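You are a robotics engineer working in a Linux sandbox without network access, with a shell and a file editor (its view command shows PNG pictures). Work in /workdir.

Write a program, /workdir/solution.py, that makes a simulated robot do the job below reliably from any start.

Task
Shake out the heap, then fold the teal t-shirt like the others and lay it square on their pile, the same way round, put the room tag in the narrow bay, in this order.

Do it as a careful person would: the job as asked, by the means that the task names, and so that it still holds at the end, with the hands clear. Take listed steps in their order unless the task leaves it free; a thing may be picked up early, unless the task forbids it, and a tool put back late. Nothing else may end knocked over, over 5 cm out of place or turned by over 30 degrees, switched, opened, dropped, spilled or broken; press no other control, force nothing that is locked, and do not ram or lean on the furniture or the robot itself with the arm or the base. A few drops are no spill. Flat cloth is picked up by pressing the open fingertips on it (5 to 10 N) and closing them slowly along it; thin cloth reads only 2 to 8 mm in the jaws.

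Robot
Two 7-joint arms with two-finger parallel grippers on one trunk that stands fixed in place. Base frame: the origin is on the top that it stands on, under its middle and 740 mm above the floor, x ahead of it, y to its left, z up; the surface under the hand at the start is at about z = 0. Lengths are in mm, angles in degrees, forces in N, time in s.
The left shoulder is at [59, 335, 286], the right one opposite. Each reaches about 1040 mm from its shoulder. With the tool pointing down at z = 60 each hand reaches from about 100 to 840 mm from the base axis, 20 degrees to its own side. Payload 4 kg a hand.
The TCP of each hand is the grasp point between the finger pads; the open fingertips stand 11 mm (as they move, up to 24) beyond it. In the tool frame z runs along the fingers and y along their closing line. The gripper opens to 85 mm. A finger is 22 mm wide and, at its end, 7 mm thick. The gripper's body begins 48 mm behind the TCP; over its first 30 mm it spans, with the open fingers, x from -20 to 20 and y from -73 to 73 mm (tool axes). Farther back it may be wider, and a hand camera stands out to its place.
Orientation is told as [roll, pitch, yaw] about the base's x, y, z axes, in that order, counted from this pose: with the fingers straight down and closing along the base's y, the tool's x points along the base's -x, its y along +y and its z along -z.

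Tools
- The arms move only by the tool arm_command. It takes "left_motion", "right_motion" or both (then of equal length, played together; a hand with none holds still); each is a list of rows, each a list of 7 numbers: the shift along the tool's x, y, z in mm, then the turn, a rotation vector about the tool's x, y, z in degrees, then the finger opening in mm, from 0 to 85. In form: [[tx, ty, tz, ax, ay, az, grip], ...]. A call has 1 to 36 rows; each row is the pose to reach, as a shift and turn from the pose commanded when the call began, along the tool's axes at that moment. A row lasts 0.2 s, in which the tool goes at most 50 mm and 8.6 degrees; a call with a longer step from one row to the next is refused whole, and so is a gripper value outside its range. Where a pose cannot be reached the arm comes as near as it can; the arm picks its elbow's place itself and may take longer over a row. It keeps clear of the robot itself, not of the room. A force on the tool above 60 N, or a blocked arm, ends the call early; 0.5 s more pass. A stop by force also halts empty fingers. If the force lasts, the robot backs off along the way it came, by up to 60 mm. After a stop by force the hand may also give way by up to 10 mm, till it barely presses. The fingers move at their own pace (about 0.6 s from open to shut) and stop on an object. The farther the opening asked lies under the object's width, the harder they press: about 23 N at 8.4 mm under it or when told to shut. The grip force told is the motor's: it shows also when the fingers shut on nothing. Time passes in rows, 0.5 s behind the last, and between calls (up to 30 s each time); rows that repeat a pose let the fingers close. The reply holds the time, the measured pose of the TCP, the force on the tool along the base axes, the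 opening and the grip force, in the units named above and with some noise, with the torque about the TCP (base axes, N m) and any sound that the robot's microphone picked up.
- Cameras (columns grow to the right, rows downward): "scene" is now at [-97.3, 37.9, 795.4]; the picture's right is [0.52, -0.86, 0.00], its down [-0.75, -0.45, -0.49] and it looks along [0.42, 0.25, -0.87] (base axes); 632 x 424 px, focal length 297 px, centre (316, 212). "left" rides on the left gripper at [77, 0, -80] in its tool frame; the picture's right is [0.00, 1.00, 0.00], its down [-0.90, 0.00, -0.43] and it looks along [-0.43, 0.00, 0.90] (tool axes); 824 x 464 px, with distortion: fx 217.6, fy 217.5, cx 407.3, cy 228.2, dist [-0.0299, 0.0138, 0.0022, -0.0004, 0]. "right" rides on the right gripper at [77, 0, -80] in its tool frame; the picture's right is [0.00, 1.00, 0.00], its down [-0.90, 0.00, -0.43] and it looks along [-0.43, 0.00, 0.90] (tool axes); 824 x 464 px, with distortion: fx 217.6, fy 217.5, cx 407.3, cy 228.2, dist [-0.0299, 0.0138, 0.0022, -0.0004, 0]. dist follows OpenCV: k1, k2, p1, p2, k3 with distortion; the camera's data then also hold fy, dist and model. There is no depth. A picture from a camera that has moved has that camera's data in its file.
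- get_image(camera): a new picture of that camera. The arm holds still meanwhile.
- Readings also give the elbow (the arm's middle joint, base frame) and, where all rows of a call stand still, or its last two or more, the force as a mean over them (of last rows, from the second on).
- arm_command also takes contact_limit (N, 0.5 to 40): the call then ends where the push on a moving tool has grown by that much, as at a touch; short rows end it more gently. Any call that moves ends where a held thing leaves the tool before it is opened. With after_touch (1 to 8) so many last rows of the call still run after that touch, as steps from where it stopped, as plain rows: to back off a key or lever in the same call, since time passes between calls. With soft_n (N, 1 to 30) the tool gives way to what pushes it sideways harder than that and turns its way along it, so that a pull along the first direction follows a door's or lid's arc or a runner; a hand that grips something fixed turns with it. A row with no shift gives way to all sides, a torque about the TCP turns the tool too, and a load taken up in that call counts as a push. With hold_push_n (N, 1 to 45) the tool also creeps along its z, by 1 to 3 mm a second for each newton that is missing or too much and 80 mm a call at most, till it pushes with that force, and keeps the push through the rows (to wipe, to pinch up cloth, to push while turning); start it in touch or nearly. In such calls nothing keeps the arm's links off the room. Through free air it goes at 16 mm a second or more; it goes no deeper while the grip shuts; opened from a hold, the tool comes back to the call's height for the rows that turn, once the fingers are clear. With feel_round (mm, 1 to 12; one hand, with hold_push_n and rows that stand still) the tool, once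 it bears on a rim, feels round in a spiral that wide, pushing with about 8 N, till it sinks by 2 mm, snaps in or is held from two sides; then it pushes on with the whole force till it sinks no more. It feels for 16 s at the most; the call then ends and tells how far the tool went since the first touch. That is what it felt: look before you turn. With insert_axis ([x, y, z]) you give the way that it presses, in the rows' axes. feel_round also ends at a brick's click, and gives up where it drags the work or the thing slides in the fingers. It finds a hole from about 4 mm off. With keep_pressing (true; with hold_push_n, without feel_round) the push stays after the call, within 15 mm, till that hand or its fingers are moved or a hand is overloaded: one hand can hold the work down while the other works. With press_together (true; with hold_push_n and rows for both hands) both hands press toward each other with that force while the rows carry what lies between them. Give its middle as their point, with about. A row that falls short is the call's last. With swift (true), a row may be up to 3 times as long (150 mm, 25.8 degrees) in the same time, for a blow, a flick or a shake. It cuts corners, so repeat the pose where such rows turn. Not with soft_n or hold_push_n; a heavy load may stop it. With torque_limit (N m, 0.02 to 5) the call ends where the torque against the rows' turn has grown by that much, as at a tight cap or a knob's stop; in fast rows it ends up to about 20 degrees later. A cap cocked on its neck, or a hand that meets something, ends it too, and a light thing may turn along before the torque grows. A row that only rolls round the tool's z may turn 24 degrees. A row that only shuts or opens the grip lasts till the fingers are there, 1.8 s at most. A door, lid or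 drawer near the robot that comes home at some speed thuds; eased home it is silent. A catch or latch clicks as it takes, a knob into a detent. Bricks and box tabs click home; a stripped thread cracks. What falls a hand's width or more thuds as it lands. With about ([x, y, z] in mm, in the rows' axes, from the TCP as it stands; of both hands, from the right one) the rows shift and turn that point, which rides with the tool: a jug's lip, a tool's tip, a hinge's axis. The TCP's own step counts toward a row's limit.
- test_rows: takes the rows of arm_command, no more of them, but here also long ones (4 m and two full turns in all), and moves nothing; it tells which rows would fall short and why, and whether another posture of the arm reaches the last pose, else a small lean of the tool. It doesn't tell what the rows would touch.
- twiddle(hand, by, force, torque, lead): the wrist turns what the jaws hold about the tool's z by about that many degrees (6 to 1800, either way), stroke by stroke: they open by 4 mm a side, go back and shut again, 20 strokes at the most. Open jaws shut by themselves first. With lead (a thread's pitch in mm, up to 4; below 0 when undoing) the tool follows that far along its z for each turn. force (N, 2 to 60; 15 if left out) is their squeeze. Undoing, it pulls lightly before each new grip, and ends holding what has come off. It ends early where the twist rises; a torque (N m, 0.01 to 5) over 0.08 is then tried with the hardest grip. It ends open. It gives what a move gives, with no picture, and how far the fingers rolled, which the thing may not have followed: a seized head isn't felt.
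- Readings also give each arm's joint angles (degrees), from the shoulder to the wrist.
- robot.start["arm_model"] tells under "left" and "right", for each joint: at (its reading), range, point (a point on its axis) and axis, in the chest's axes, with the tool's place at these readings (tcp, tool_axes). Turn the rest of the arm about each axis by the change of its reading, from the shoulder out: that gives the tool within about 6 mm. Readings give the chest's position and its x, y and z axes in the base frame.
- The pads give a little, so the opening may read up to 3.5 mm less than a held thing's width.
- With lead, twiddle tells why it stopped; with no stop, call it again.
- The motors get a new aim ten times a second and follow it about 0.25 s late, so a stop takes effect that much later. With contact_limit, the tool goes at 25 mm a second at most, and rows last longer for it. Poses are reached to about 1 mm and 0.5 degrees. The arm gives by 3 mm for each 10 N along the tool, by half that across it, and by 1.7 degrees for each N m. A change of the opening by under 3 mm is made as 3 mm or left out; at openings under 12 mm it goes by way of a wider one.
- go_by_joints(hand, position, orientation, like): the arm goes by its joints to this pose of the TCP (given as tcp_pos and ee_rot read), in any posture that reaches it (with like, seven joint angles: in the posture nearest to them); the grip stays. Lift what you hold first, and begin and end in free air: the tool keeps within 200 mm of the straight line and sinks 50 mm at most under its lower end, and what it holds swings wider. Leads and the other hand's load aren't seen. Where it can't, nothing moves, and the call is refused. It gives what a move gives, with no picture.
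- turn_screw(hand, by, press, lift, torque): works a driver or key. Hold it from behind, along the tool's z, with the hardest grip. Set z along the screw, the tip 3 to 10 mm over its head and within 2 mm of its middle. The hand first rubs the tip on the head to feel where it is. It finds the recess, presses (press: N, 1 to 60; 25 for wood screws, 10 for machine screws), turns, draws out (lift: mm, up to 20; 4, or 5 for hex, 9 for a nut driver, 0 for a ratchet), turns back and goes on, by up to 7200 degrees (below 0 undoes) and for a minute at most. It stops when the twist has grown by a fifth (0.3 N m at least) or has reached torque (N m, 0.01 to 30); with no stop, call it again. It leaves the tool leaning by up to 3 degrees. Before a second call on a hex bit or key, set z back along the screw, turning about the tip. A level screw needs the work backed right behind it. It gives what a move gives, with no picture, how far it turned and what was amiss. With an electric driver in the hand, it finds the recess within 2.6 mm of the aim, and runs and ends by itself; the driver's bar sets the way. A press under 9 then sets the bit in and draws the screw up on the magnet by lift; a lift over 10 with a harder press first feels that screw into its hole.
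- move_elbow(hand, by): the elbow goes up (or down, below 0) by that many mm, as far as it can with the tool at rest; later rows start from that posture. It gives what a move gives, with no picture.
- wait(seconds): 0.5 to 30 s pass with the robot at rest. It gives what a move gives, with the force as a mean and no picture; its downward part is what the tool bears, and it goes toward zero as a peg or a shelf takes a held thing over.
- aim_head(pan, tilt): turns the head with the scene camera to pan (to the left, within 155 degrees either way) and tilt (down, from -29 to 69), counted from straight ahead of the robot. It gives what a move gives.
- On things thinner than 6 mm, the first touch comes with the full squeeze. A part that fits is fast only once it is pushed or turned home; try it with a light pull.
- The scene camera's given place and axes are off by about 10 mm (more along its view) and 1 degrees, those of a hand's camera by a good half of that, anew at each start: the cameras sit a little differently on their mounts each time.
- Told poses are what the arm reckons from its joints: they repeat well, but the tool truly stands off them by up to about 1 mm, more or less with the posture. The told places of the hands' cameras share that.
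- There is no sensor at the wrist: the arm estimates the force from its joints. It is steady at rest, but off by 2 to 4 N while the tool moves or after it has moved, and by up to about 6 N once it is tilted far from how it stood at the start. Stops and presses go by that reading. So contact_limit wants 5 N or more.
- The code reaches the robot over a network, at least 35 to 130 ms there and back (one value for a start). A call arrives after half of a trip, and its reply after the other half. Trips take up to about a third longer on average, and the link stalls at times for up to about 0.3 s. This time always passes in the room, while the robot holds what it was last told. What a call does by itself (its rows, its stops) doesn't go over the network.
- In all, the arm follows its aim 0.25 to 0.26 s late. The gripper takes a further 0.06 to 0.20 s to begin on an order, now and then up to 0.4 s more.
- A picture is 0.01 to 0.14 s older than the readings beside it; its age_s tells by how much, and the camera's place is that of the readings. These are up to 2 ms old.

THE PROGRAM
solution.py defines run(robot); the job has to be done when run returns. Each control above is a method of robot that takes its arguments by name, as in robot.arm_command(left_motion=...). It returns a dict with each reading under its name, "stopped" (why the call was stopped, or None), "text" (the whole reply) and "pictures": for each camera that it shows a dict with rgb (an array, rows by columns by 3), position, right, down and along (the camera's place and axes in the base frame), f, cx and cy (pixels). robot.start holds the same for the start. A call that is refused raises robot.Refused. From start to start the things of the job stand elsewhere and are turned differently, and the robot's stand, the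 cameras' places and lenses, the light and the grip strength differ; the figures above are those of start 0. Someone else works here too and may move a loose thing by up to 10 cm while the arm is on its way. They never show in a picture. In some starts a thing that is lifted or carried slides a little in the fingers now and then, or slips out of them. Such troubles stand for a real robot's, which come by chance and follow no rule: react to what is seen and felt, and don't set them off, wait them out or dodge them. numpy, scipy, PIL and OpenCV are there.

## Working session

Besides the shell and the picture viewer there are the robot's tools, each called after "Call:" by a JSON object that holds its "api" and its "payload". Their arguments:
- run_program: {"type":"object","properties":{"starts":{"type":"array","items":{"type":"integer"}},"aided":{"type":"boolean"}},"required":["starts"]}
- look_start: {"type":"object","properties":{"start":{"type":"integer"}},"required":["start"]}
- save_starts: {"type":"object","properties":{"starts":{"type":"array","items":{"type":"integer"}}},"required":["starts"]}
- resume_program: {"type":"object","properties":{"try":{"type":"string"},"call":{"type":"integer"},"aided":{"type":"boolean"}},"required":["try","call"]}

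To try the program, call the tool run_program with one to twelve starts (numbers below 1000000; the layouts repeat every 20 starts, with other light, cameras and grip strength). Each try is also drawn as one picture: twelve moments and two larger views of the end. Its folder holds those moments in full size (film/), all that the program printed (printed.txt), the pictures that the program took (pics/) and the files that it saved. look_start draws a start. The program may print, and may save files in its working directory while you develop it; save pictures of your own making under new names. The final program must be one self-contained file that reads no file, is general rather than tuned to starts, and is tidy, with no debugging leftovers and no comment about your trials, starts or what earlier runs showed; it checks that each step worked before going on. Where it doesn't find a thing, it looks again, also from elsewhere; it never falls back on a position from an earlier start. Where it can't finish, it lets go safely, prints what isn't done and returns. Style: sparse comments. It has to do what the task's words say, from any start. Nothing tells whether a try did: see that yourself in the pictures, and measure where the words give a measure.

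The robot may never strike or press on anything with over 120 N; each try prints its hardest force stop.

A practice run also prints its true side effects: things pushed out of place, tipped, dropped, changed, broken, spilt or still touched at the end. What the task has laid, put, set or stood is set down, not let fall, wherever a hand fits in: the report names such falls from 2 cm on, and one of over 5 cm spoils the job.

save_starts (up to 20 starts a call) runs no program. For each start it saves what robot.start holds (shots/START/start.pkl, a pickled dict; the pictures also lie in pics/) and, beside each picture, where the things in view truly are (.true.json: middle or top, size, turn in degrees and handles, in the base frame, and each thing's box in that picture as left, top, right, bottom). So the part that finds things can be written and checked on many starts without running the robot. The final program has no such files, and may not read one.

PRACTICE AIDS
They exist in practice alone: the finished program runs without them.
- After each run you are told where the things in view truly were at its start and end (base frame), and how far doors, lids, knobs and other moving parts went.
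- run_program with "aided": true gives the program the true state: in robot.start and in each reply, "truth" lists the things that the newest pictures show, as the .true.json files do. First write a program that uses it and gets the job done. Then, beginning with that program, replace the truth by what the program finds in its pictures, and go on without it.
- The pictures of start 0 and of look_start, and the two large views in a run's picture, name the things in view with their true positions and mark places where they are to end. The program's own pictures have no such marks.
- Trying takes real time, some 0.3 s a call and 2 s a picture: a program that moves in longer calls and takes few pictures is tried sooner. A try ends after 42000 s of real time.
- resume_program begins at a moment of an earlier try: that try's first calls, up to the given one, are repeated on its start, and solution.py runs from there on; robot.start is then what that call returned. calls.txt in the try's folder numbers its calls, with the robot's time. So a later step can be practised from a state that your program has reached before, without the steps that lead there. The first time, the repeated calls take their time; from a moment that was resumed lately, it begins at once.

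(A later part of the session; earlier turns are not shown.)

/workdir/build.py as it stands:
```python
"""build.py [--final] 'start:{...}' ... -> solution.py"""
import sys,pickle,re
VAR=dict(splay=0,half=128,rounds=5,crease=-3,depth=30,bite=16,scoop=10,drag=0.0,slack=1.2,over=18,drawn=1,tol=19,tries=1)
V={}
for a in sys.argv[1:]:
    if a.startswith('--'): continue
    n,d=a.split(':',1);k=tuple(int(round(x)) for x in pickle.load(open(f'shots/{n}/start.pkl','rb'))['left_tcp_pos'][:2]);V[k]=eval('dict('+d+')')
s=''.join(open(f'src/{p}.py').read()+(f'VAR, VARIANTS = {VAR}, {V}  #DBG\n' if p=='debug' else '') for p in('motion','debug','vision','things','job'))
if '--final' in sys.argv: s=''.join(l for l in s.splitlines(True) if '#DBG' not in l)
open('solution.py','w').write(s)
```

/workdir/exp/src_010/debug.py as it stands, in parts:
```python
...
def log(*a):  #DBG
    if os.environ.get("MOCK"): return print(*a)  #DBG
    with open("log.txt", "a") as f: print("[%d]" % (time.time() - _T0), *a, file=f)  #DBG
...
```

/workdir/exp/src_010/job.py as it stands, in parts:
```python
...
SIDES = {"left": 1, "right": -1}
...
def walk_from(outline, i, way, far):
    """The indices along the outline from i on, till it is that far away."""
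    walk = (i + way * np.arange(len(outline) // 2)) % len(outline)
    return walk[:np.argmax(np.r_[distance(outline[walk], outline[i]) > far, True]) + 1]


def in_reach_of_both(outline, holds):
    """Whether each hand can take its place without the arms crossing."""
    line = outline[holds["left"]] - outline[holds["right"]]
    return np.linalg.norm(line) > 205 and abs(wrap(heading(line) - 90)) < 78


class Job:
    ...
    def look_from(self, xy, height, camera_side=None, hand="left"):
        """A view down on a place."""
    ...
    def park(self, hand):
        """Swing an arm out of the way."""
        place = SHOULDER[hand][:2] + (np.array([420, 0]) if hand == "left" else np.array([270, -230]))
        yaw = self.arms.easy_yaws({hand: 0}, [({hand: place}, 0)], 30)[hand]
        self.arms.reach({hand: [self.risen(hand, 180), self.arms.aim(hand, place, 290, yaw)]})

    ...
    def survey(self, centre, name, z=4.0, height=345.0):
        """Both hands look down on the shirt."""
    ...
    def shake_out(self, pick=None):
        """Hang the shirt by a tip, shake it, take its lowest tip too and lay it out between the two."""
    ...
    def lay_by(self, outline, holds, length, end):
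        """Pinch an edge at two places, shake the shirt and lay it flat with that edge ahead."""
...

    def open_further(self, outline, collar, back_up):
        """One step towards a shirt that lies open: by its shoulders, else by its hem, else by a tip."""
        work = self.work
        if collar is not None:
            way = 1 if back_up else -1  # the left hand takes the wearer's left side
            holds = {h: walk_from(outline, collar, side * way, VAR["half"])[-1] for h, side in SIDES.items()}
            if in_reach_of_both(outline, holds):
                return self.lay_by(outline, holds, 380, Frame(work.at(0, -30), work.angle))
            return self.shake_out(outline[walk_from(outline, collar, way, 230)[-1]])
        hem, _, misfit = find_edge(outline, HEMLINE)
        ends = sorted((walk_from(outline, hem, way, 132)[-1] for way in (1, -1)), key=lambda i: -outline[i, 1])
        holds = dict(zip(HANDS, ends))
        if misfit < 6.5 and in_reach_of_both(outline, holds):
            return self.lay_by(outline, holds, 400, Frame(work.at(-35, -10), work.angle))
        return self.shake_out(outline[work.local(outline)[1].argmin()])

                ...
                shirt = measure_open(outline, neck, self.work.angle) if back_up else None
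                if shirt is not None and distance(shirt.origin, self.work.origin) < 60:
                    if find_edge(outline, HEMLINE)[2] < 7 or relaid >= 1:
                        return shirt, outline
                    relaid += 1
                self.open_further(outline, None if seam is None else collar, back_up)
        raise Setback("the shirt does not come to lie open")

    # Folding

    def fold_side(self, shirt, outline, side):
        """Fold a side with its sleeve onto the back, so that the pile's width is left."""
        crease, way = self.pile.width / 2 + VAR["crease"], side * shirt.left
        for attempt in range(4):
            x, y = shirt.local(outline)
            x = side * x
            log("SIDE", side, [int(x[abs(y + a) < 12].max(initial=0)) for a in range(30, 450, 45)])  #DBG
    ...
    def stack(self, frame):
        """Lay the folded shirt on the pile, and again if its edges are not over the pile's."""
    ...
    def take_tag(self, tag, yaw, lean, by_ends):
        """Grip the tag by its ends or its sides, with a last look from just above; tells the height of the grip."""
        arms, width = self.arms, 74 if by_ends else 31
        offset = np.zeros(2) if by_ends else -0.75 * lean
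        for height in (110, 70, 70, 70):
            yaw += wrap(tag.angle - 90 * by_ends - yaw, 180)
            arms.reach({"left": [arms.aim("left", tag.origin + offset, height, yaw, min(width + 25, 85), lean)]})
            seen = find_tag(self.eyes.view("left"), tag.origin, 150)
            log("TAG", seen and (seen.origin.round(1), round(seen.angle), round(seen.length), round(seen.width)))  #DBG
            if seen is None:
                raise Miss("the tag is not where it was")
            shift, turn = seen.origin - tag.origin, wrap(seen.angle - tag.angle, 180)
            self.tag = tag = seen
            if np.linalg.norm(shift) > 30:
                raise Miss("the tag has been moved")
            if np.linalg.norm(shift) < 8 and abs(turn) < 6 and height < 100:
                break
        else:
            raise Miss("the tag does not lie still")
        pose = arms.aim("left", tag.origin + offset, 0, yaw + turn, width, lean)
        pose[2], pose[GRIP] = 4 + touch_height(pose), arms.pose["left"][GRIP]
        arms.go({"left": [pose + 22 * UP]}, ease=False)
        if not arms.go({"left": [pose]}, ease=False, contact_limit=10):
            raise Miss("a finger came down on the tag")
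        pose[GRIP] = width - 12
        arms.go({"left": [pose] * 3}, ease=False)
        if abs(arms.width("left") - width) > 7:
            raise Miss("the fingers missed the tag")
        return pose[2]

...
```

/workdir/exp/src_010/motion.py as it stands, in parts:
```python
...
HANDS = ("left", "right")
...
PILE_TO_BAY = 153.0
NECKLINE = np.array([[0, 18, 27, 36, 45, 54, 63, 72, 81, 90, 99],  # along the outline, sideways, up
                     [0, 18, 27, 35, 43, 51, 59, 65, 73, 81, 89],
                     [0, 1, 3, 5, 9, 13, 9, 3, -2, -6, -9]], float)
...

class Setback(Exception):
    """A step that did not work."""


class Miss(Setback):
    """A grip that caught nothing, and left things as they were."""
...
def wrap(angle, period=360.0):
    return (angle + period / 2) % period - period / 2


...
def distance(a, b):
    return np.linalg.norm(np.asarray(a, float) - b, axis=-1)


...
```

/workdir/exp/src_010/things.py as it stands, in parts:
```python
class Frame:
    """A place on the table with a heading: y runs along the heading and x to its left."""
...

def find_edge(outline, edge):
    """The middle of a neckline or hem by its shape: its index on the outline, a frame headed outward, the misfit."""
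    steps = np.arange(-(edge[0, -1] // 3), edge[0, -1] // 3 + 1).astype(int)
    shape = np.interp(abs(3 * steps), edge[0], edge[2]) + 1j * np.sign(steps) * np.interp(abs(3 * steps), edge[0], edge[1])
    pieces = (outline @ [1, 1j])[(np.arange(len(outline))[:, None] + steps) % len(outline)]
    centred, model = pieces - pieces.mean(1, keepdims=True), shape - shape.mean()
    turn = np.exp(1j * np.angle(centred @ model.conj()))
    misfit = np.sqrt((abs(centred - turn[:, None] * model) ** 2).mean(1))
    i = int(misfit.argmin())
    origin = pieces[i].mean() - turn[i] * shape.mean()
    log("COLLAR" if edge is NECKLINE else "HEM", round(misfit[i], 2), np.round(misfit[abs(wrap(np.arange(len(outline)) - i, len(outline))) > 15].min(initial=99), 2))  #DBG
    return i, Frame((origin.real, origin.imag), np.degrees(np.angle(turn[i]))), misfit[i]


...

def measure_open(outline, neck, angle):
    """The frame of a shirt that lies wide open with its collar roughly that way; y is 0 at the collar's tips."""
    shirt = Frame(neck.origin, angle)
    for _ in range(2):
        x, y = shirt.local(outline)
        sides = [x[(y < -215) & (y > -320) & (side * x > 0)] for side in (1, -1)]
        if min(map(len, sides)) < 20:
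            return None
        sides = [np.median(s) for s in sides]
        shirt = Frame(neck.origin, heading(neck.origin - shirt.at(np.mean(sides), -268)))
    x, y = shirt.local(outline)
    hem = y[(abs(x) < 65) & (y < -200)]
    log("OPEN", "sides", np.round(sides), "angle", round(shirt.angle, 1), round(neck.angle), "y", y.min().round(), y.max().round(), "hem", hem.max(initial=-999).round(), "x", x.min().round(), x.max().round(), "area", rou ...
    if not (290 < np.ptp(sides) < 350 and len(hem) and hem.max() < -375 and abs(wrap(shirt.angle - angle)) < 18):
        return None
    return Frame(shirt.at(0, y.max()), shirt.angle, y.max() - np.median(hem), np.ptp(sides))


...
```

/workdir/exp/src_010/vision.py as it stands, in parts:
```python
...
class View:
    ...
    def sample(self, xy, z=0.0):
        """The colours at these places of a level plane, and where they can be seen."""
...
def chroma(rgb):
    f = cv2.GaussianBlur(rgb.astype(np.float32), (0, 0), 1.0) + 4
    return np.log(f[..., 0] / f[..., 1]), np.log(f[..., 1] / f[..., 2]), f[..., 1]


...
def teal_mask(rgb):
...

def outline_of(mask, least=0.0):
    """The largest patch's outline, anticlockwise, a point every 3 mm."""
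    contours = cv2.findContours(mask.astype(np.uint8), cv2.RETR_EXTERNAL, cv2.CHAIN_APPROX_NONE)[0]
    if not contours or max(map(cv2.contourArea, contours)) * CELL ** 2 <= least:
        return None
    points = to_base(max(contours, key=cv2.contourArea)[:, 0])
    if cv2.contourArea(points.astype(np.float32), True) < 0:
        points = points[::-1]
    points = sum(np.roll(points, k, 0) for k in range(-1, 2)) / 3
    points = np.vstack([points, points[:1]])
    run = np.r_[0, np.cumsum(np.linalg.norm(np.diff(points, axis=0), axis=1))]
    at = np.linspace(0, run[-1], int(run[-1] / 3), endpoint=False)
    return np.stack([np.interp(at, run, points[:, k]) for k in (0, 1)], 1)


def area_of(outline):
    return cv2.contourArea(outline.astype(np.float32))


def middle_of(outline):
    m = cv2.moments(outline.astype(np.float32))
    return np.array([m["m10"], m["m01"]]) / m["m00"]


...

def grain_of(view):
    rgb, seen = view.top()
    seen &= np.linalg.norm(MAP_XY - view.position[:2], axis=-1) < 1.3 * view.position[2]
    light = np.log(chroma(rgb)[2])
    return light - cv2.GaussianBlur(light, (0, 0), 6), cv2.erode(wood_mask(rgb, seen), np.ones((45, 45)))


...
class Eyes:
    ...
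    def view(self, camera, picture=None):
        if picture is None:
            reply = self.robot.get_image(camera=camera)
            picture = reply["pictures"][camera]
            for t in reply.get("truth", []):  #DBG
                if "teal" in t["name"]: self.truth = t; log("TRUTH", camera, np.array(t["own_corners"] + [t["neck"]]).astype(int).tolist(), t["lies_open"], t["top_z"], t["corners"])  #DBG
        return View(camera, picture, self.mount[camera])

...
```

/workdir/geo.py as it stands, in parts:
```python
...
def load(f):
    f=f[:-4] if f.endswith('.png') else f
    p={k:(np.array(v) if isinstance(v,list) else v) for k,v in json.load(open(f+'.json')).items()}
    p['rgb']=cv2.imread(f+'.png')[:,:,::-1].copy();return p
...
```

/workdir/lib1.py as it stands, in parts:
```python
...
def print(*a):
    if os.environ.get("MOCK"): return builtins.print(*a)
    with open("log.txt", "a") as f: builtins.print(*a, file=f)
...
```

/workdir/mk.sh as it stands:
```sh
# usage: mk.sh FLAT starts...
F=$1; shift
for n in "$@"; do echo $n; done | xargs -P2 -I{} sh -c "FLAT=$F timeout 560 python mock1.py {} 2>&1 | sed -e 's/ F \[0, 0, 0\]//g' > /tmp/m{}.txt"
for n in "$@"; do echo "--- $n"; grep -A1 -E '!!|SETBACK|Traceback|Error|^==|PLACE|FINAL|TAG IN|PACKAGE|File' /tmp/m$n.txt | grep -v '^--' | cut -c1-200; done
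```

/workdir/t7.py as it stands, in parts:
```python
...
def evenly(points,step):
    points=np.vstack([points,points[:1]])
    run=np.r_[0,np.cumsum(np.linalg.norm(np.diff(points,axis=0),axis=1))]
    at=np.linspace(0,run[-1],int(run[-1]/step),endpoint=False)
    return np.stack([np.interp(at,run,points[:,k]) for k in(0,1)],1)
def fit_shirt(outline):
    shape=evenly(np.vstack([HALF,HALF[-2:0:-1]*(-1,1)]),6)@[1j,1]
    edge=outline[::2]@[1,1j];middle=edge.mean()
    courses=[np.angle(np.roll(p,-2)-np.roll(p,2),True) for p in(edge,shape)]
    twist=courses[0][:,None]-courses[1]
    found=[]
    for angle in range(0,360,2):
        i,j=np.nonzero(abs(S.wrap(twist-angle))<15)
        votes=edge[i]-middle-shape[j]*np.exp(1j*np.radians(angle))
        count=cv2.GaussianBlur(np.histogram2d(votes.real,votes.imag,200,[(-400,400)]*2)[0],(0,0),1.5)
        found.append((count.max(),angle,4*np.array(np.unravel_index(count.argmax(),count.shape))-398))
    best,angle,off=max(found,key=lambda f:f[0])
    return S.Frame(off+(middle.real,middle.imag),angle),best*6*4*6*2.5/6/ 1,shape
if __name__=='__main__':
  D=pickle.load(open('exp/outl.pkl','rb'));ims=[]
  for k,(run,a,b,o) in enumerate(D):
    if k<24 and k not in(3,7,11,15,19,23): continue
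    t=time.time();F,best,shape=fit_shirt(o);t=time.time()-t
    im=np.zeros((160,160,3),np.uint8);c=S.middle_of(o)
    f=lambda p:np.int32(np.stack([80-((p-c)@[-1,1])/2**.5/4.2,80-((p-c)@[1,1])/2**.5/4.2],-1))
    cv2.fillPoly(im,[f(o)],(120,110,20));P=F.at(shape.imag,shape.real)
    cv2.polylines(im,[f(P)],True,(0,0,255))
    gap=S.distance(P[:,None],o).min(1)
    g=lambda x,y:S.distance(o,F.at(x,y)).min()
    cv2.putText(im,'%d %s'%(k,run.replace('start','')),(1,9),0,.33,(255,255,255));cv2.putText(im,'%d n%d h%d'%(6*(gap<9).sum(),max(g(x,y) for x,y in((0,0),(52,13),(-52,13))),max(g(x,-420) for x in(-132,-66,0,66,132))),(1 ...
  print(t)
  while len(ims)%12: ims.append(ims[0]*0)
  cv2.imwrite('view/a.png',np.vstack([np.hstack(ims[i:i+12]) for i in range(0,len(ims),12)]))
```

View /workdir/view/a.png

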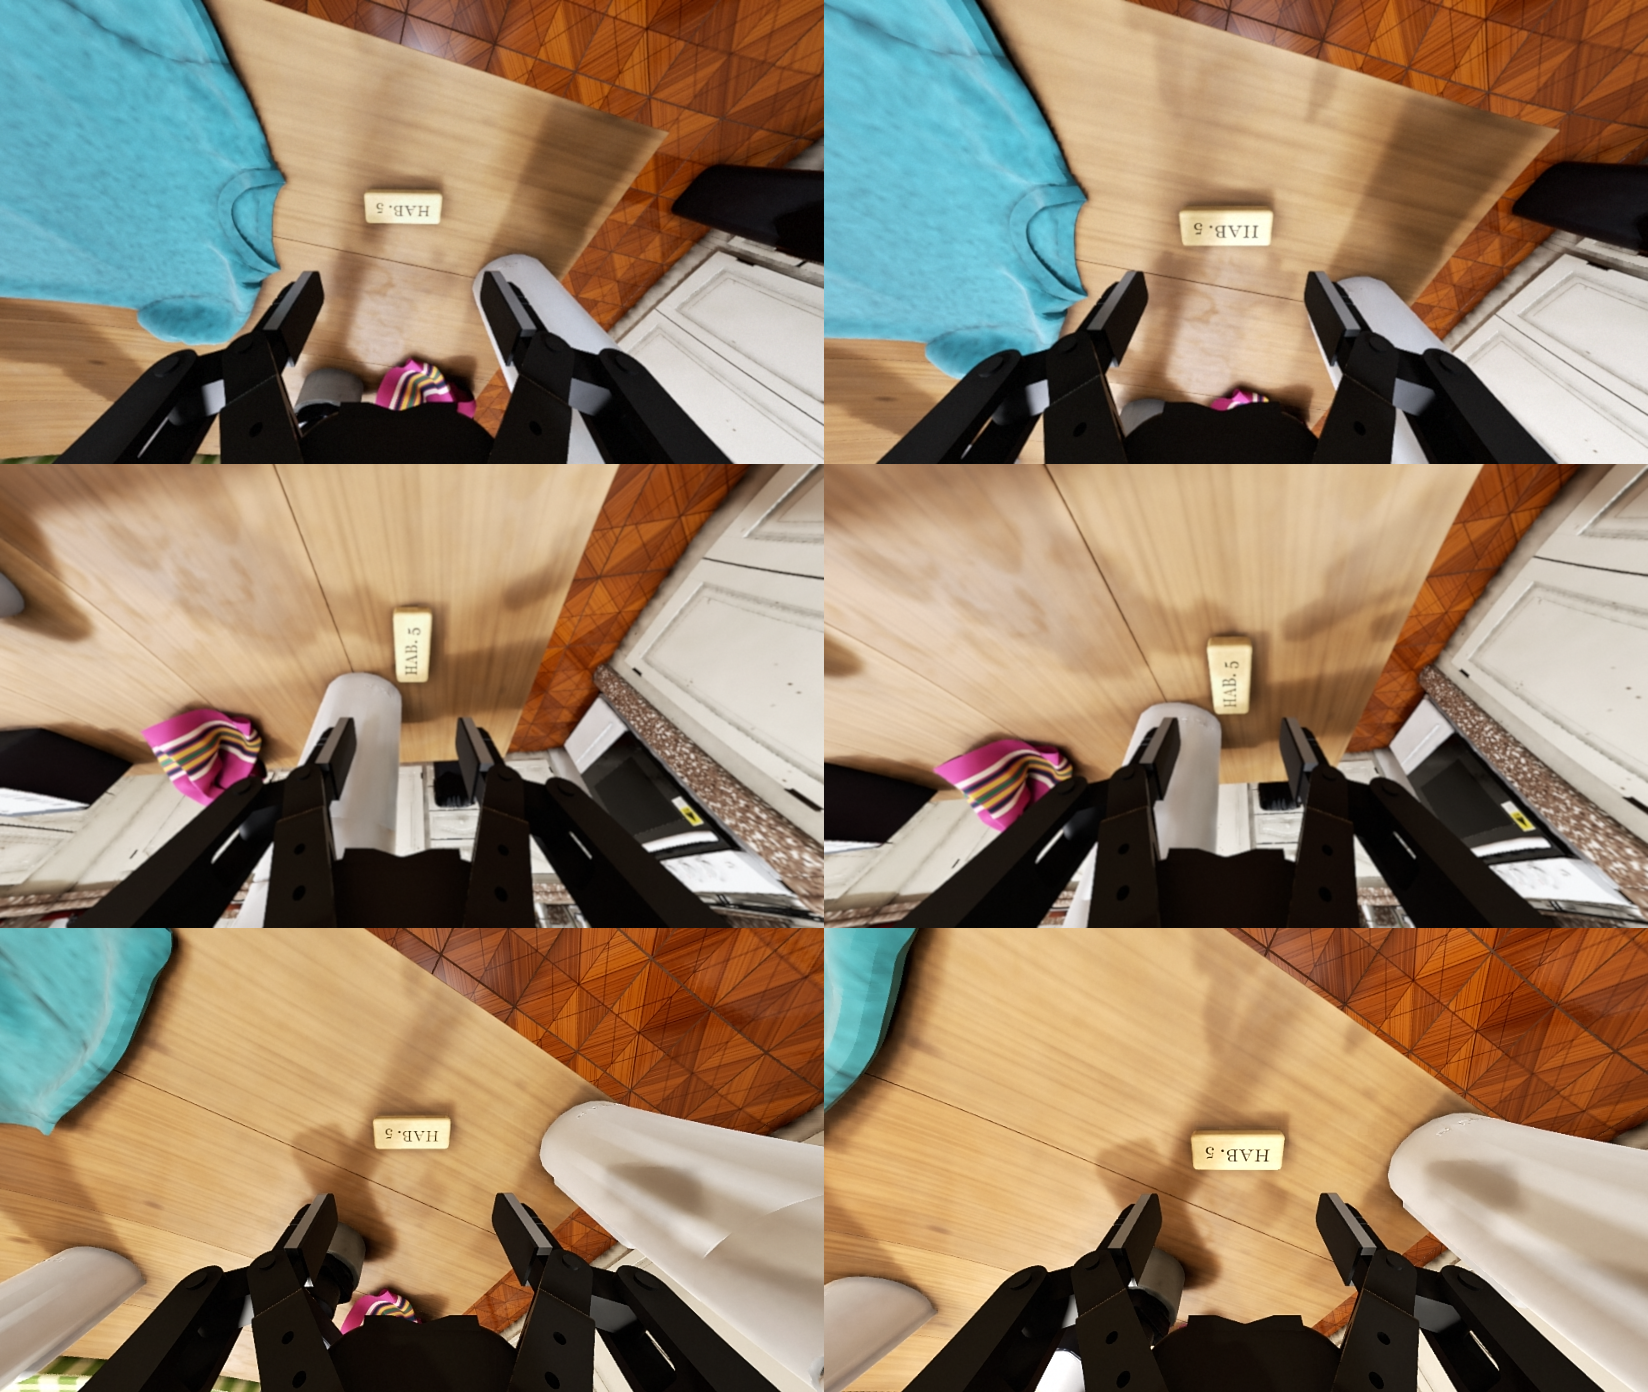

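```bash
cd /workdir && ls runs/008_start8 | head -30 | tr '\n' ' '; ls exp; for r in 008_start8 009_start8 010_start3; do echo == $r; grep -E 'MOVE' runs/$r/log.txt | sed -n 6,20p | sed -e 's/ F \[[^]]*\]//g; s/ q\[[^]]*\]//g' -e "s/{'swift': True}/sw/" | cut -c1-150; done
```

```text
calls.txt film film.png flat.pkl log.txt pics printed.txt s01_heap.jpg s02_strip.jpg s03_diag.jpg s04_diagR.jpg s05_shoulders.jpg s06_flat.jpg s07_flatR.jpg s08_side-1.jpg s09_side-1R.jpg s10_side1.jpg s11_side1R.jpg s12_half.jpg s13_halfR.jpg s14_final.jpg solution.py e1.py
e2.py
e3.py
e4.py
e5.py
motion_old.py
necks.pkl
outl.pkl
src_009
src_010
== 008_start8
[161] MOVE 3  t=18.1 miss 1 l [666, 616, 28, -169, 0, 0] w 50.4 
[318] MOVE 8 {'hold_push_n': 7} t=20.4 miss 3 l [662, 642, 26, -169, 0, 0] w 3.9 
[653] MOVE 24 sw t=27.2 miss 6 l [339, -70, 494, -169, 6, -8] w 3.9 
[797] MOVE 12 sw t=31.1 miss 5 l [341, 420, 53, -169, 0, 0] w 3.9 r [340, -41, 230, -90, 0, 0] w 85.1 
[900] MOVE 2 sw t=33.5 miss 0 r [446, 39, 118, -75, 0, 0] w 40.7 
[959] MOVE 3  t=34.6 miss 0 r [446, 39, 29, -75, 0, 0] w 40.7 
[1018] MOVE 8 {'hold_push_n': 7} t=37.3 miss 3 r [465, 46, 26, -74, 0, 1] w 4.4 
[1111] MOVE 18 sw t=42.4 miss 4 l [130, 88, 329, -214, -7, 25] w 3.9 r [404, -186, 327, -45, -5, -3] w 4.4 
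[1183] MOVE 13  t=45.7 miss 3 l [376, 332, 31, -214, 0, 0] w 3.9 r [646, 60, 29, -45, 0, 0] w 4.4 
[1246] MOVE 5  t=49.4 miss 3 l [374, 332, 95, -213, 0, 0] w 49.9 r [646, 60, 94, -45, 0, 0] w 50.4 
[1253] MOVE 6 sw t=51.9 miss 1 l [279, 181, 371, -135, -19, 14] w 49.9 r [463, -4, 370, -135, 0, 0] w 50.4 
[1267] MOVE 7 sw t=55.1 miss 2 l [276, 276, 120, -264, -2, 20] w 36.1 r [302, 35, 118, -84, 0, 0] w 35.6 
[1281] MOVE 3  t=58.1 miss 1 l [277, 276, 30, -264, -2, 20] w 36.1 r [302, 36, 27, -85, 0, 0] w 35.6 
[1339] MOVE 8 {'hold_push_n': 7} t=60.8 miss 3 l [296, 279, 28, -264, -2, 20] w 3.2 r [320, 40, 26, -84, 0, 0] w 5.3 
[1463] MOVE 18 sw t=65.7 miss 4 l [118, -4, 409, -225, -2, 12] w 3.2 r [289, -173, 407, -45, -17, -11] w 2.8 
== 009_start8
[57] MOVE 3 sw t=18.1 miss 1 l [669, 614, 90, -173, 0, 1] w 49.9 
[68] MOVE 3  t=19.3 miss 1 l [668, 615, 3, -173, 0, 0] w 49.9 
[128] MOVE 8 {'hold_push_n': 7} t=21.5 miss 3 l [667, 639, 3, -173, 0, 0] w 4.8 
[266] MOVE 26 sw t=28.2 miss 8 l [324, -91, 469, -173, 5, -8] w 3.9 
[343] MOVE 14 sw t=31.7 miss 3 l [319, 404, 29, -173, 0, 0] w 3.9 
[423] MOVE 8 sw t=35.4 miss 1 r [321, 10, 241, -90, 0, 0] w 85.1 
[467] MOVE 2 sw t=37.3 miss 1 r [402, 6, 89, -78, 0, 0] w 40.5 
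[494] MOVE 3  t=38.4 miss 1 r [403, 6, 4, -78, 0, 0] w 40.5 
[544] MOVE 8 {'hold_push_n': 7} t=40.6 miss 2 r [423, 11, 2, -78, 0, 0] w 4.8 
[679] MOVE 19 sw t=46.6 miss 2 l [110, 71, 307, -218, -5, 23] w 3.9 r [389, -207, 304, -45, -7, -3] w 4.4 
[769] MOVE 14  t=50.1 miss 2 l [356, 315, 6, -218, 0, 0] w 3.9 r [633, 37, 4, -45, 0, 0] w 4.4 
[814] MOVE 5  t=52.3 miss 1 l [356, 315, 68, -218, 0, 0] w 49.9 r [632, 37, 66, -45, 0, 0] w 50.4 
[832] MOVE 7 sw t=55.6 miss 2 l [334, 127, 345, -135, -10, 7] w 49.9 r [464, -55, 344, -135, 0, 0] w 50.4 
[844] MOVE 8 sw t=59.3 miss 2 l [258, 263, 92, -266, -2, 19] w 36.1 r [276, 3, 89, -87, 0, 1] w 37.5 
[860] MOVE 3  t=62.4 miss 0 l [258, 265, 7, -267, -2, 19] w 36.1 r [274, 3, 4, -86, 0, 1] w 37.5 
== 010_start3
[61] MOVE 2 sw t=19.9 miss 2 l [609, 609, 91, -178, 0, 0] w 49.9 
[83] MOVE 3  t=21.9 miss 3 l [607, 610, 1, -178, 0, 0] w 49.9 
[131] MOVE 8 {'hold_push_n': 7} t=24.2 miss 3 l [609, 636, 3, -178, 0, 0] w 5.3 
[356] MOVE 25 sw t=30.4 miss 2 l [335, -72, 475, -179, 5, -8] w 4.8 
[482] MOVE 14 sw t=34.8 miss 2 l [337, 420, 30, -179, 0, 0] w 4.8 
[548] MOVE 8 sw t=38.4 miss 1 r [337, 16, 250, -90, 0, 0] w 85.1 
[601] MOVE 3 sw t=40.7 miss 1 r [225, 31, 90, -106, 0, 0] w 40.0 
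[631] MOVE 3  t=42.0 miss 1 r [224, 30, 3, -106, 0, 0] w 40.0 
[686] MOVE 8 {'hold_push_n': 7} t=44.2 miss 1 r [245, 25, 2, -106, 0, 0] w 3.9 
[829] MOVE 19 sw t=50.4 miss 2 l [127, 87, 307, -223, -7, 25] w 4.4 r [405, -192, 304, -45, -6, -2] w 3.7 
[930] MOVE 14  t=54.7 miss 3 l [373, 330, 7, -224, 0, 0] w 4.4 r [650, 52, 6, -45, 0, 0] w 3.7 
[981] MOVE 5  t=57.7 miss 2 l [372, 331, 67, -224, 0, 0] w 50.4 r [649, 52, 67, -45, 0, 0] w 49.7 
[990] MOVE 7 sw t=61.4 miss 2 l [306, 175, 346, -135, -17, 11] w 85.1 r [431, -15, 344, -135, 0, 0] w 49.7 
[999] MOVE 6 sw t=64.4 miss 2 l [170, 139, 90, -231, -5, 7] w 36.1 r [338, -68, 89, -51, 0, 0] w 35.6 
[1009] MOVE 3  t=65.8 miss 1 l [169, 142, 6, -231, -6, 7] w 36.1 r [339, -68, 4, -51, 0, 0] w 35.6 
```

```bash
cd /workdir && python - <<'E'
p='src/motion.py';s=open(p).read()
a=s.index("NECKLINE = ");b=s.index("\n\nclass Setback")
s=s[:a]+'''NECKLINE = np.array([[0, 18, 27, 36, 45, 54, 63, 72],  # along the outline, sideways, up
                     [0, 18, 27, 35, 43, 51, 59, 65],
                     [0, 1, 3, 5, 9, 13, 9, 3]], float)
HALF_SHIRT = np.array([(0, 0), (27, 2), (52, 13), (66, 2), (160, -42), (248, -95), (197, -182), (163, -171),
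                       (160, -420), (0, -421)], float)
'''+s[b:]
open(p,'w').write(s)

p='src/vision.py';s=open(p).read()
old=s[s.index("    points = sum(np.roll(points, k, 0)"):s.index("def area_of")]
s=s.replace(old,"    return evenly(sum(np.roll(points, k, 0) for k in range(-1, 2)) / 3, 3)\n\n\n")
s=s.replace("def outline_of(mask",'''def evenly(polygon, step):
    points = np.vstack([polygon, polygon[:1]])
    run = np.r_[0, np.cumsum(np.linalg.norm(np.diff(points, axis=0), axis=1))]
    at = np.linspace(0, run[-1], int(run[-1] / step), endpoint=False)
    return np.stack([np.interp(at, run, points[:, k]) for k in (0, 1)], 1)


def outline_of(mask''')
s=s.replace("def grain_of(view):",'''def sharpest_tip(outline):
    bulge = [distance(outline, (np.roll(outline, k, 0) + np.roll(outline, -k, 0)) / 2) for k in (15, 30)]
    return outline[(sum(bulge) + 0.5 * distance(outline, middle_of(outline))).argmax()]


def grain_of(view):''')
open(p,'w').write(s)

p='src/things.py';s=open(p).read()
a=s.index("def find_edge(");b=s.index("def measure_open(")
s=s[:a]+'''def fit_shirt(outline):
    """The frame, from the neckline, in which most of an open shirt's edge lies on the outline; None if little does."""
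    shape = evenly(np.vstack([HALF_SHIRT, HALF_SHIRT[-2:0:-1] * (-1, 1)]), 6)
    middle = outline.mean(0)
    model, edge = shape @ [1j, 1], (outline[::2] - middle) @ [1, 1j]
    twist = np.subtract.outer(*(np.angle(np.roll(p, -2) - np.roll(p, 2), True) for p in (edge, model)))
    found = []
    for angle in range(0, 360, 2):
        i, j = np.nonzero(abs(wrap(twist - angle)) < 15)
        votes = edge[i] - model[j] * np.exp(1j * np.radians(angle))
        count = cv2.GaussianBlur(np.histogram2d(votes.real, votes.imag, 200, [(-400, 400)] * 2)[0], (0, 0), 1.5)
        found.append((count.max(), Frame(middle + 4 * np.array(divmod(count.argmax(), 200)) - 398, angle)))
    shirt = max(found, key=lambda f: f[0])[1]
    matched = 6 * (gaps_to(outline, shirt.at(*shape.T)) < 9).sum()
    log("FIT", shirt.origin.round(), shirt.angle, matched)  #DBG
    return shirt if matched > 600 else None


def gaps_to(outline, points):
    return distance(points[:, None], outline).min(1)


def hem_gap(outline, shirt):
    return gaps_to(outline, shirt.at(np.linspace(-132, 132, 5), np.full(5, -420))).max()


def find_neck(outline, shirt):
    """The frame of the neckline, if it lies free on the outline."""
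    if gaps_to(outline, shirt.at(np.array([-52, 0, 52]), np.array([13, 0, 13]))).max() > 22:
        return None
    steps = np.arange(-24, 25)
    sideways, up = (np.interp(abs(3 * steps), NECKLINE[0], row) for row in NECKLINE[1:])
    shape = up + 1j * np.sign(steps) * sideways
    near = np.flatnonzero(distance(outline, shirt.origin) < 30)
    pieces = (outline @ [1, 1j])[(near[:, None] + steps) % len(outline)]
    centred, model = pieces - pieces.mean(1, keepdims=True), shape - shape.mean()
    turn = np.exp(1j * np.angle(centred @ model.conj()))
    misfit = np.sqrt((abs(centred - turn[:, None] * model) ** 2).mean(1))
    i = misfit.argmin()
    origin = pieces[i].mean() - turn[i] * shape.mean()
    log("COLLAR", round(misfit[i], 2))  #DBG
    return Frame((origin.real, origin.imag), np.angle(turn[i], True)) if misfit[i] < 3.2 else shirt


def front_seam(view, neck):
    """How clearly the deep seam of the collar's front shows below a neckline; None if it is hidden."""
    rgb = view.sample(neck.at(*np.meshgrid(np.arange(-90, 91, 1.5), np.arange(15, -100, -1.5))), 3.0)[0]
    if teal_mask(rgb)[15:60, 25:-25].mean() < 0.99:
        return None
    light = np.log(chroma(rgb)[2])
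    valley = cv2.GaussianBlur(light, (0, 0), 3) - light
    valley = np.clip(valley / (1.48 * np.median(abs(valley[20:, 15:-15])) + 1e-6), -2.5, 2.5)
    shift, wide, deep = (g.reshape(-1, 1) for g in np.mgrid[-8:9:2, 52:65:3, 42:61:2])
    t = np.linspace(-0.85, 0.85, 35)
    x, y = wide * t + shift * (1 - 0.6 * t * t), deep * (1 - abs(t) ** 2.3)
    return cv2.remap(valley, np.float32((x + 90) / 1.5), np.float32((y + 15) / 1.5), cv2.INTER_LINEAR).mean(1).max()


'''+s[b:]
open(p,'w').write(s)

p='src/job.py';s=open(p).read()
a=s.index("    def open_further(");b=s.index("    # Folding")
s=s[:a]+'''    def back_is_up(self, neck, views):
        seams = [seam for seam in (front_seam(view, neck) for view in views) if seam is not None]
        if not seams:
            self.park("right")
            seams = [front_seam(self.look_from(neck.at(0, -30), 220), neck) or 0]
        log("SEAM", np.round(seams, 2))  #DBG
        return max(seams) < 0.92

    def open_further(self, outline, shirt, neck, back_up):
        """One step towards a shirt that lies open: by its shoulders, else by its hem, else by a tip."""
        work = self.work
        if neck is not None:
            collar = distance(outline, neck.origin).argmin()
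            way = 1 if back_up else -1  # the left hand takes the wearer's left side
            holds = {h: walk_from(outline, collar, side * way, VAR["half"])[-1] for h, side in SIDES.items()}
            if in_reach_of_both(outline, holds):
                return self.lay_by(outline, holds, 380, Frame(work.at(0, -30), work.angle))
        if shirt is not None and hem_gap(outline, shirt) < 25:
            ends = sorted((distance(outline, shirt.at(x, -420)).argmin() for x in (132, -132)), key=lambda i: -outline[i, 1])
            holds = dict(zip(HANDS, ends))
            if in_reach_of_both(outline, holds) and (neck is None or abs(wrap(shirt.angle - work.angle + 180)) > 45):
                return self.lay_by(outline, holds, 400, Frame(work.at(-35, -10), work.angle))
        return self.shake_out(sharpest_tip(outline) if neck is None else neck.at(way * 248, -95))

    def spread(self):
        """Get the shirt to lie open on its front, with its collar away from the robot."""
        relaid = False
        for _ in range(VAR["rounds"]):
            with contextlib.suppress(Miss):
                if not self.shaken:
                    self.shake_out()
                outline, views = self.survey(self.work.at(0, -215), "open")
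                self.heap = middle_of(outline)
                shirt = fit_shirt(outline)
                neck = shirt and find_neck(outline, shirt)
                back_up = neck is not None and self.back_is_up(neck, views)
                flat = measure_open(outline, neck, self.work.angle) if back_up else None
                if flat is not None and distance(flat.origin, self.work.origin) < 60:
                    if hem_gap(outline, shirt) < 25 or relaid:
                        return flat, outline
                    relaid = True
                self.open_further(outline, shirt, neck, back_up)
        raise Setback("the shirt does not come to lie open")

'''+s[b:]
old=s[s.index("        for height in (110, 70, 70, 70):"):s.index("        else:\n            raise Miss(\"the tag does not lie still\")")]
new=old.replace("for height in (110, 70, 70, 70):","for _ in range(4):").replace("tag.origin + offset, height, yaw","tag.origin + offset, 115, yaw").replace("< 8 and abs(turn) < 6 and height < 100:","< 8 and abs(turn) < 6:")
s=s.replace(old,new)
open(p,'w').write(s)
E
grep -n "walk_from\|find_edge" src/*.py | head; sed -i 's/rounds=5/rounds=6/' build.py; python build.py && cat > t10.py <<'E'
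import t5,pickle,numpy as np,offl,sys
S=t5.S
D=pickle.load(open('exp/outl.pkl','rb'));cache={}
for k,(run,a,b,o) in enumerate(D):
    if k<24: continue
    F=S.fit_shirt(o)
    if F is None: print(k,'-',end='; ');continue
    if run not in cache: cache={run:{v.name:v for v in offl.views(S,'runs/'+run)}}
    n=S.find_neck(o,F)
    print(k,'hem',round(S.hem_gap(o,F)),n and [(lambda s:s and round(float(s),2))(S.front_seam(cache[run][v],n)) for v in(a,b)],'*' if n is F else '',end='; ')
E
python t10.py
```

```text
src/job.py:34:def walk_from(outline, i, way, far):
src/job.py:287:            holds = {h: walk_from(outline, collar, side * way, VAR["half"])[-1] for h, side in SIDES.items()}
24 hem 187 [1.74, 1.71] ; 25 hem 21 [None, 0.4] ; 26 hem 25 [None, 0.61] ; 27 -; 28 -; 29 -; 30 hem 179 [1.5, 1.52] ; 31 hem 5 None ; 32 hem 30 None ; 33 -; 34 -; 35 hem 187 [1.7, 1.57] ; 36 hem 4 None ; 37 -; 38 hem 191 [1.56, 1.57] ; 39 hem 5 None ; 40 hem 183 [1.38, 1.44] ; 41 hem 4 None ; 42 hem 196 [1.56, 1.35] ; 43 hem 6 [None, 0.31] ; 44 hem 49 [None, 0.36] ; 45 -; 46 -; 47 -; 48 hem 2 None ; 49 -; 50 -; 51 hem 4 None ; 52 hem 167 [0.57, 0.57] ; 53 -; 54 hem 186 [1.53, 1.52] ; 55 hem 3 [0.41, 0.38] ; 56 hem 40 [0.51, 0.4] ; 57 -; 58 hem 3 None ; 59 -; 60 -; 61 hem 3 None ; 62 -; 63 -; 64 hem 184 [1.7, 1.66] ; 65 hem 15 [0.36, 0.49] ; 66 hem 53 [0.68, 0.65] ; 67 -; 68 hem 5 None ; 69 hem 4 [1.82, 1.79] ; 70 hem 8 [1.82, 1.62] ; 71 hem 4 [1.76, 1.73] ; 72 hem 5 [1.67, 1.68] ; 73 hem 4 None ; 74 hem 16 [1.82, 1.75] ; 75 hem 3 [1.79, 1.78] ; 76 hem 5 [1.79, 1.73] ; 77 hem 3 [1.73, 1.76] ; 78 hem 4 None ; 79 hem 13 [None, 1.64] ; 80 hem 24 None ; 81 hem 199 [1.26, 1.18] ; 82 -; 83 hem 3 None ; 84 hem 8 [1.62, 1.81] ; 85 hem 5 [1.72, 1.8] ; 86 hem 7 [1.71, 1.65] ; 87 hem 5 [1.74, 1.7] ; 88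 hem 4 None ; 89 hem 5 [1.76, 1.7] ; 90 hem 6 [1.71, 1.69] ; 91 hem 3 [1.73, 1.72] ; 92 hem 3 [1.8, 1.74] ; 93 hem 180 [0.89, 1.08] *; 
```

```bash
cd /workdir && python - <<'E'
p='src/job.py';s=open(p).read()
old=s[s.index("        if shirt is not None and hem_gap(outline, shirt) < 25:\n            ends"):s.index("    def spread(self)")]
new='''            return self.shake_out(neck.at(way * 248, -95))
        if shirt is not None and hem_gap(outline, shirt) < 25:
            ends = [distance(outline, shirt.at(x, -420)).argmin() for x in (132, -132)]
            holds = dict(zip(HANDS, sorted(ends, key=lambda i: -outline[i, 1])))
            if in_reach_of_both(outline, holds):
                return self.lay_by(outline, holds, 400, Frame(work.at(-35, -10), work.angle))
        return self.shake_out(sharpest_tip(outline))

'''
s=s.replace(old,new);open(p,'w').write(s)
E
python build.py; sed -n 150,200p mock1.py
```

```text
        Q=F(pan,tilt)@F(*s.head).T;Z=F(pan-s.head[0],0);s.head=np.array([pan,tilt],float)
        for k in('right','down','along'): s.scene[k]=Q@s.scene[k]
        s.tick(1);return s.reply()
    def move_elbow(s,hand,by):
        a=s.arm[hand];p,R=a.fk(a.q)[:2]
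        for k in range(60): a.q=a.ik(p,R,up=.3)[0]
        s.tick(1.2);return s.reply()
    def wait(s,seconds): s.tick(seconds);return s.reply()
if __name__=='__main__':
    import importlib.util,shutil
    for n in map(int,sys.argv[1:]):
        d=os.environ['MOCK']=f'/tmp/mock{n}';shutil.rmtree(d,True);os.makedirs(d)
        spec=importlib.util.spec_from_file_location('s',os.environ.get('SOL','solution.py'));S=importlib.util.module_from_spec(spec);spec.loader.exec_module(S)
        m=Mock(n)
        if os.environ.get('DROP'): h,t=os.environ['DROP'].split(',');m.drop=(h,float(t))
        c=m.cloth;near=lambda p:int(np.argmin(np.linalg.norm(c.rest-p,axis=1)));nl,nr=near((-60,192)),near((60,192))
        fe=S.find_edge;hm=near((0,-224))
        def edge(o,E):
            if E is not S.NECKLINE: r=fe(o,E);return r[0],r[1],r[2]/1.6
            i=int(np.linalg.norm(o-c.x[c.neck,:2],axis=1).argmin());d=np.linalg.norm(o[i]-c.x[c.neck,:2])
            return i,S.Frame(o[i],S.heading(-S.inward_at(o,i,20))),1 if d<25 else 6
        S.find_edge=edge;S.front_seam=lambda v,neck:0.3 if (c.x[nl,:2]-c.x[nr,:2])@neck.left>0 else 1.3
        S.find_bay=lambda v,g,*a:(S.Frame(m.T['narrow bay']['top'][:2],m.T['narrow bay']['yaw']+90),.1)
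        fp=S.find_pile
        def pile(v):
            p=fp(v);return p and S.Frame(p.origin,p.angle+180*(abs(S.wrap(p.angle-135))>90),218,181)
        S.find_pile=pile
        F=os.environ.get('FLAT')
        if F:
            ls=S.Job.lay_by
            def flat(job,state='open'):
                r=c.rest.copy();o=job.work.at(0,-195);z=np.ones(len(r));job.shaken=True
                if state=='flap': k=r[:,1]>80;r[k,1]=160-r[k,1];z[k]=3;o=job.table.at(max(job.trunk-225,130)+45,job.tray_edge-75-80)
                if state=='near': r[:,1]*=-1;o=job.work.at(-35,17-224)
                c.x=np.c_[o+r[:,1:]*dirn(46)-r[:,:1]*dirn(136),z];c.v*=0
            def lay(job,o,h,length,end): ls(job,o,h,length,end);flat(job,'open' if length<390 else 'near')
            S.Job.lay_by=lay
            if F in '23': S.Job.shake_out=lambda job,*a:flat(job,'open' if F=='2' else 'flap')
        S.run(m);print('== start',n,'t %.0f awake %.0f'%(m.t,m.awake))
```

```bash
cd /workdir && python - <<'E'
s=open('mock1.py').read()
a=s.index("        fe=S.find_edge;");b=s.index("        S.find_bay=")
s=s[:a]+"        S.front_seam=lambda v,neck:0.3 if (c.x[nl,:2]-c.x[nr,:2])@neck.left>0 else 1.3\n"+s[b:]
open('mock1.py','w').write(s)
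E
sh mk.sh 3 0 14 5 6 | cut -c1-170; grep -hE 'FIT|SEAM' /tmp/m0.txt
```

```text
--- 0
PLACE trunk 335 tray 590 top 548.0
MOVE 8 {'swift': True} t=17.1 miss 0 l [271, 264, 345, -135, -28, 8] w 85.0 q[19,10,3,91,0,108,-61] r [395, 76, 345, -135, -1, 1] w 50.0 q[60,31,21,55,-13,96,3] 
PACKAGE [226.  66.] 43.1 240 169 x -93.0 96.0 full 0.94
MOVE 7 {'swift': True} t=96.2 miss 0 r [330, -560, 290, -90, -6, 5] w 50.0 q[-7,15,44,92,-9,85,142] 
PACKAGE [581. 420.] 310.7 229 183 x -95.0 94.0 full 0.95
FINAL beyond (left right collar fold) [  2.  -3. -13.  18.] box [  2. -16.] -0.3
MOVE 2 {'swift': True} t=124.5 miss 0 r [330, -560, 290, -90, -6, 5] w 40.0 q[-11,14,38,92,-8,85,140] 
TAG IN BAY (array([45.,  0.]), 0)
MOVE 9 {'swift': True} t=147.1 miss 0 l [480, 330, 290, -90, 0, 0] w 85.0 q[-5,16,-6,87,2,78,-92] 
== start 0 t 147 awake 48
--- 14
PLACE trunk 485 tray 466 top 424.0
MOVE 9 {'swift': True} t=8.9 miss 0 l [289, 70, 345, -135, -7, 8] w 85.0 q[57,12,11,82,-2,96,-91] r [413, -118, 345, -135, 0, 0] w 50.0 q[51,14,27,80,-6,87,21] 
PACKAGE [ 250. -135.] 48.9 240 171 x -96.0 93.0 full 0.93
MOVE 5 {'swift': True} t=87.1 miss 0 r [330, -560, 290, -90, -6, 5] w 50.0 q[-38,13,4,91,-1,84,131] 
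PACKAGE [589. 253.] 680.2 239 193 x -100.0 101.0 full 0.91
FINAL beyond (left right collar fold) [ 3. 11. -9. 23.] box [ -5. -15.] -1.8
MOVE 9 {'swift': True} t=115.5 miss 0 l [722, 238, 146, -130, -3, 8] w 44.0 q[20,65,42,26,-30,97,-52] r [619, 131, 149, -130, -1, 23] w 44.0 q[27,56,-10,47,-12,66,22] 
  !! {'HANDS': (9, [716.0, 247.0, 40.0], [615.0, 146.0, 39.0])}
MOVE 8 {'hold_push_n': 7} t=119.3 miss 19 l [703, 256, 47, -130, -5, 12] w 2.4 q[24,70,43,40,-28,85,-49] r [602, 153, 47, -130, 1, 23] w 2.4 q[29,60,-11,58,-12,49,24] 
PACKAGE [585. 255.] 681.1 227 194 x -104.0 100.0 full 0.92
FINAL beyond (left right collar fold) [  6.  10. -10.  10.] box [ -5. -10.] -0.9
MOVE 2 {'swift': True} t=135.7 miss 0 r [330, -560, 290, -90, -6, 5] w 40.0 q[-45,13,-5,91,1,84,129] 
TAG IN BAY (array([45., -1.]), 0)
MOVE 8 {'swift': True} t=168.8 miss 0 l [480, 330, 290, -90, 0, 0] w 85.0 q[38,20,54,88,-16,80,-73] 
== start 14 t 169 awake 56
--- 5
PLACE trunk 386 tray 583 top 541.0
MOVE 9 {'swift': True} t=8.9 miss 0 l [302, 223, 345, -135, -22, 10] w 85.0 q[24,12,0,86,0,105,-69] r [426, 36, 345, -135, 0, 0] w 50.0 q[56,29,22,57,-11,95,7] 
PACKAGE [263.  20.] 49.9 239 172 x -90.0 92.0 full 0.91
MOVE 7 {'swift': True} t=87.3 miss 0 r [330, -560, 290, -90, -6, 5] w 50.0 q[-4,16,48,92,-10,85,144] 
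  !! {'STRETCH': 25}
MOVE 25  t=106.9 miss 0 l [566, 539, 297, -138, -9, 5] w 2.4 q[-18,40,0,46,8,100,-23] r [452, 445, 297, -138, 11, 37] w 2.4 q[66,57,28,26,-36,63,-10] 
  !! {'STRETCH': 25}
MOVE 15  t=111.2 miss 0 l [729, 358, 60, -138, -7, 5] w 2.4 q[0,71,0,25,6,91,-42] r [615, 264, 60, -138, 6, 19] w 2.4 q[48,73,25,26,-37,68,8] 
PACKAGE [614. 368.] 673.4 241 198 x -119.0 112.0 full 0.92
FINAL beyond (left right collar fold) [ 30.  11. -12.  23.] box [  5. -18.] 1.3
MOVE 10 {'swift': True} t=121.7 miss 0 l [744, 338, 147, -137, -1, 12] w 44.0 q[5,64,3,25,10,93,-47] r [627, 247, 150, -137, 6, 24] w 44.0 q[45,65,25,30,-41,71,14] 
  !! {'HANDS': (10, [735.0, 352.0, 40.0], [621.0, 265.0, 39.0])}
MOVE 8 {'hold_push_n': 7} t=125.5 miss 19 l [728, 358, 47, -137, -4, 14] w 2.4 q[5,67,3,37,11,81,-49] r [613, 270, 47, -137, 4, 23] w 2.4 q[47,72,25,30,-42,64,14] 
PACKAGE [605. 376.] 668.9 229 220 x -114.0 116.0 full 0.91
SETBACK the folded shirt is not of the pile's size
Not done: the folded shirt is not of the pile's size
TAG IN BAY (array([45.,  0.]), -1)
MOVE 9 {'swift': True} t=168.5 miss 0 l [480, 330, 290, -90, 0, 0] w 85.0 q[26,17,36,88,-10,78,-79] 
== start 5 t 168 awake 57
--- 6
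PLACE trunk 485 tray 582 top 500.0
MOVE 7 {'swift': True} t=16.9 miss 0 l [343, 124, 345, -135, -8, 6] w 85.0 q[53,13,22,82,-4,96,-76] r [467, -64, 345, -135, 0, 0] w 50.0 q[48,25,26,65,-10,92,20] 
PACKAGE [302. -79.] 46.4 233 178 x -94.0 95.0 full 0.95
MOVE 6 {'swift': True} t=93.8 miss 0 r [330, -560, 290, -90, -6, 5] w 50.0 q[-2,17,52,92,-11,86,145] 
PACKAGE [671. 333.] 668.7 235 191 x -107.0 98.0 full 0.92
FINAL beyond (left right collar fold) [ 5.  8. -3. 12.] box [ -5. -10.] -2.2
MOVE 2 {'swift': True} t=121.3 miss 0 r [330, -560, 290, -90, -6, 5] w 40.0 q[-7,15,45,92,-9,85,142] 
TAG IN BAY (array([45.,  0.]), 0)
MOVE 9 {'swift': True} t=144.0 miss 0 l [480, 330, 290, -90, 0, 0] w 85.0 q[28,17,39,88,-11,79,-78] 
== start 6 t 144 awake 47
FIT [558. 339.] 46 846
FIT [212.  -8.] 226 990
SEAM [1.3 1.3]
FIT [471. 307.] 46 858
SEAM [0.3 0.3]
```

```bash
cd /workdir && python build.py '5:drawn=0' '14:over=10' '3:drawn=0,drag=0.15' '6:slack=1.0' '1:drawn=0,over=8' '7:drag=0.15' && cp -r src exp/src_011
```

```text
(no output)
```

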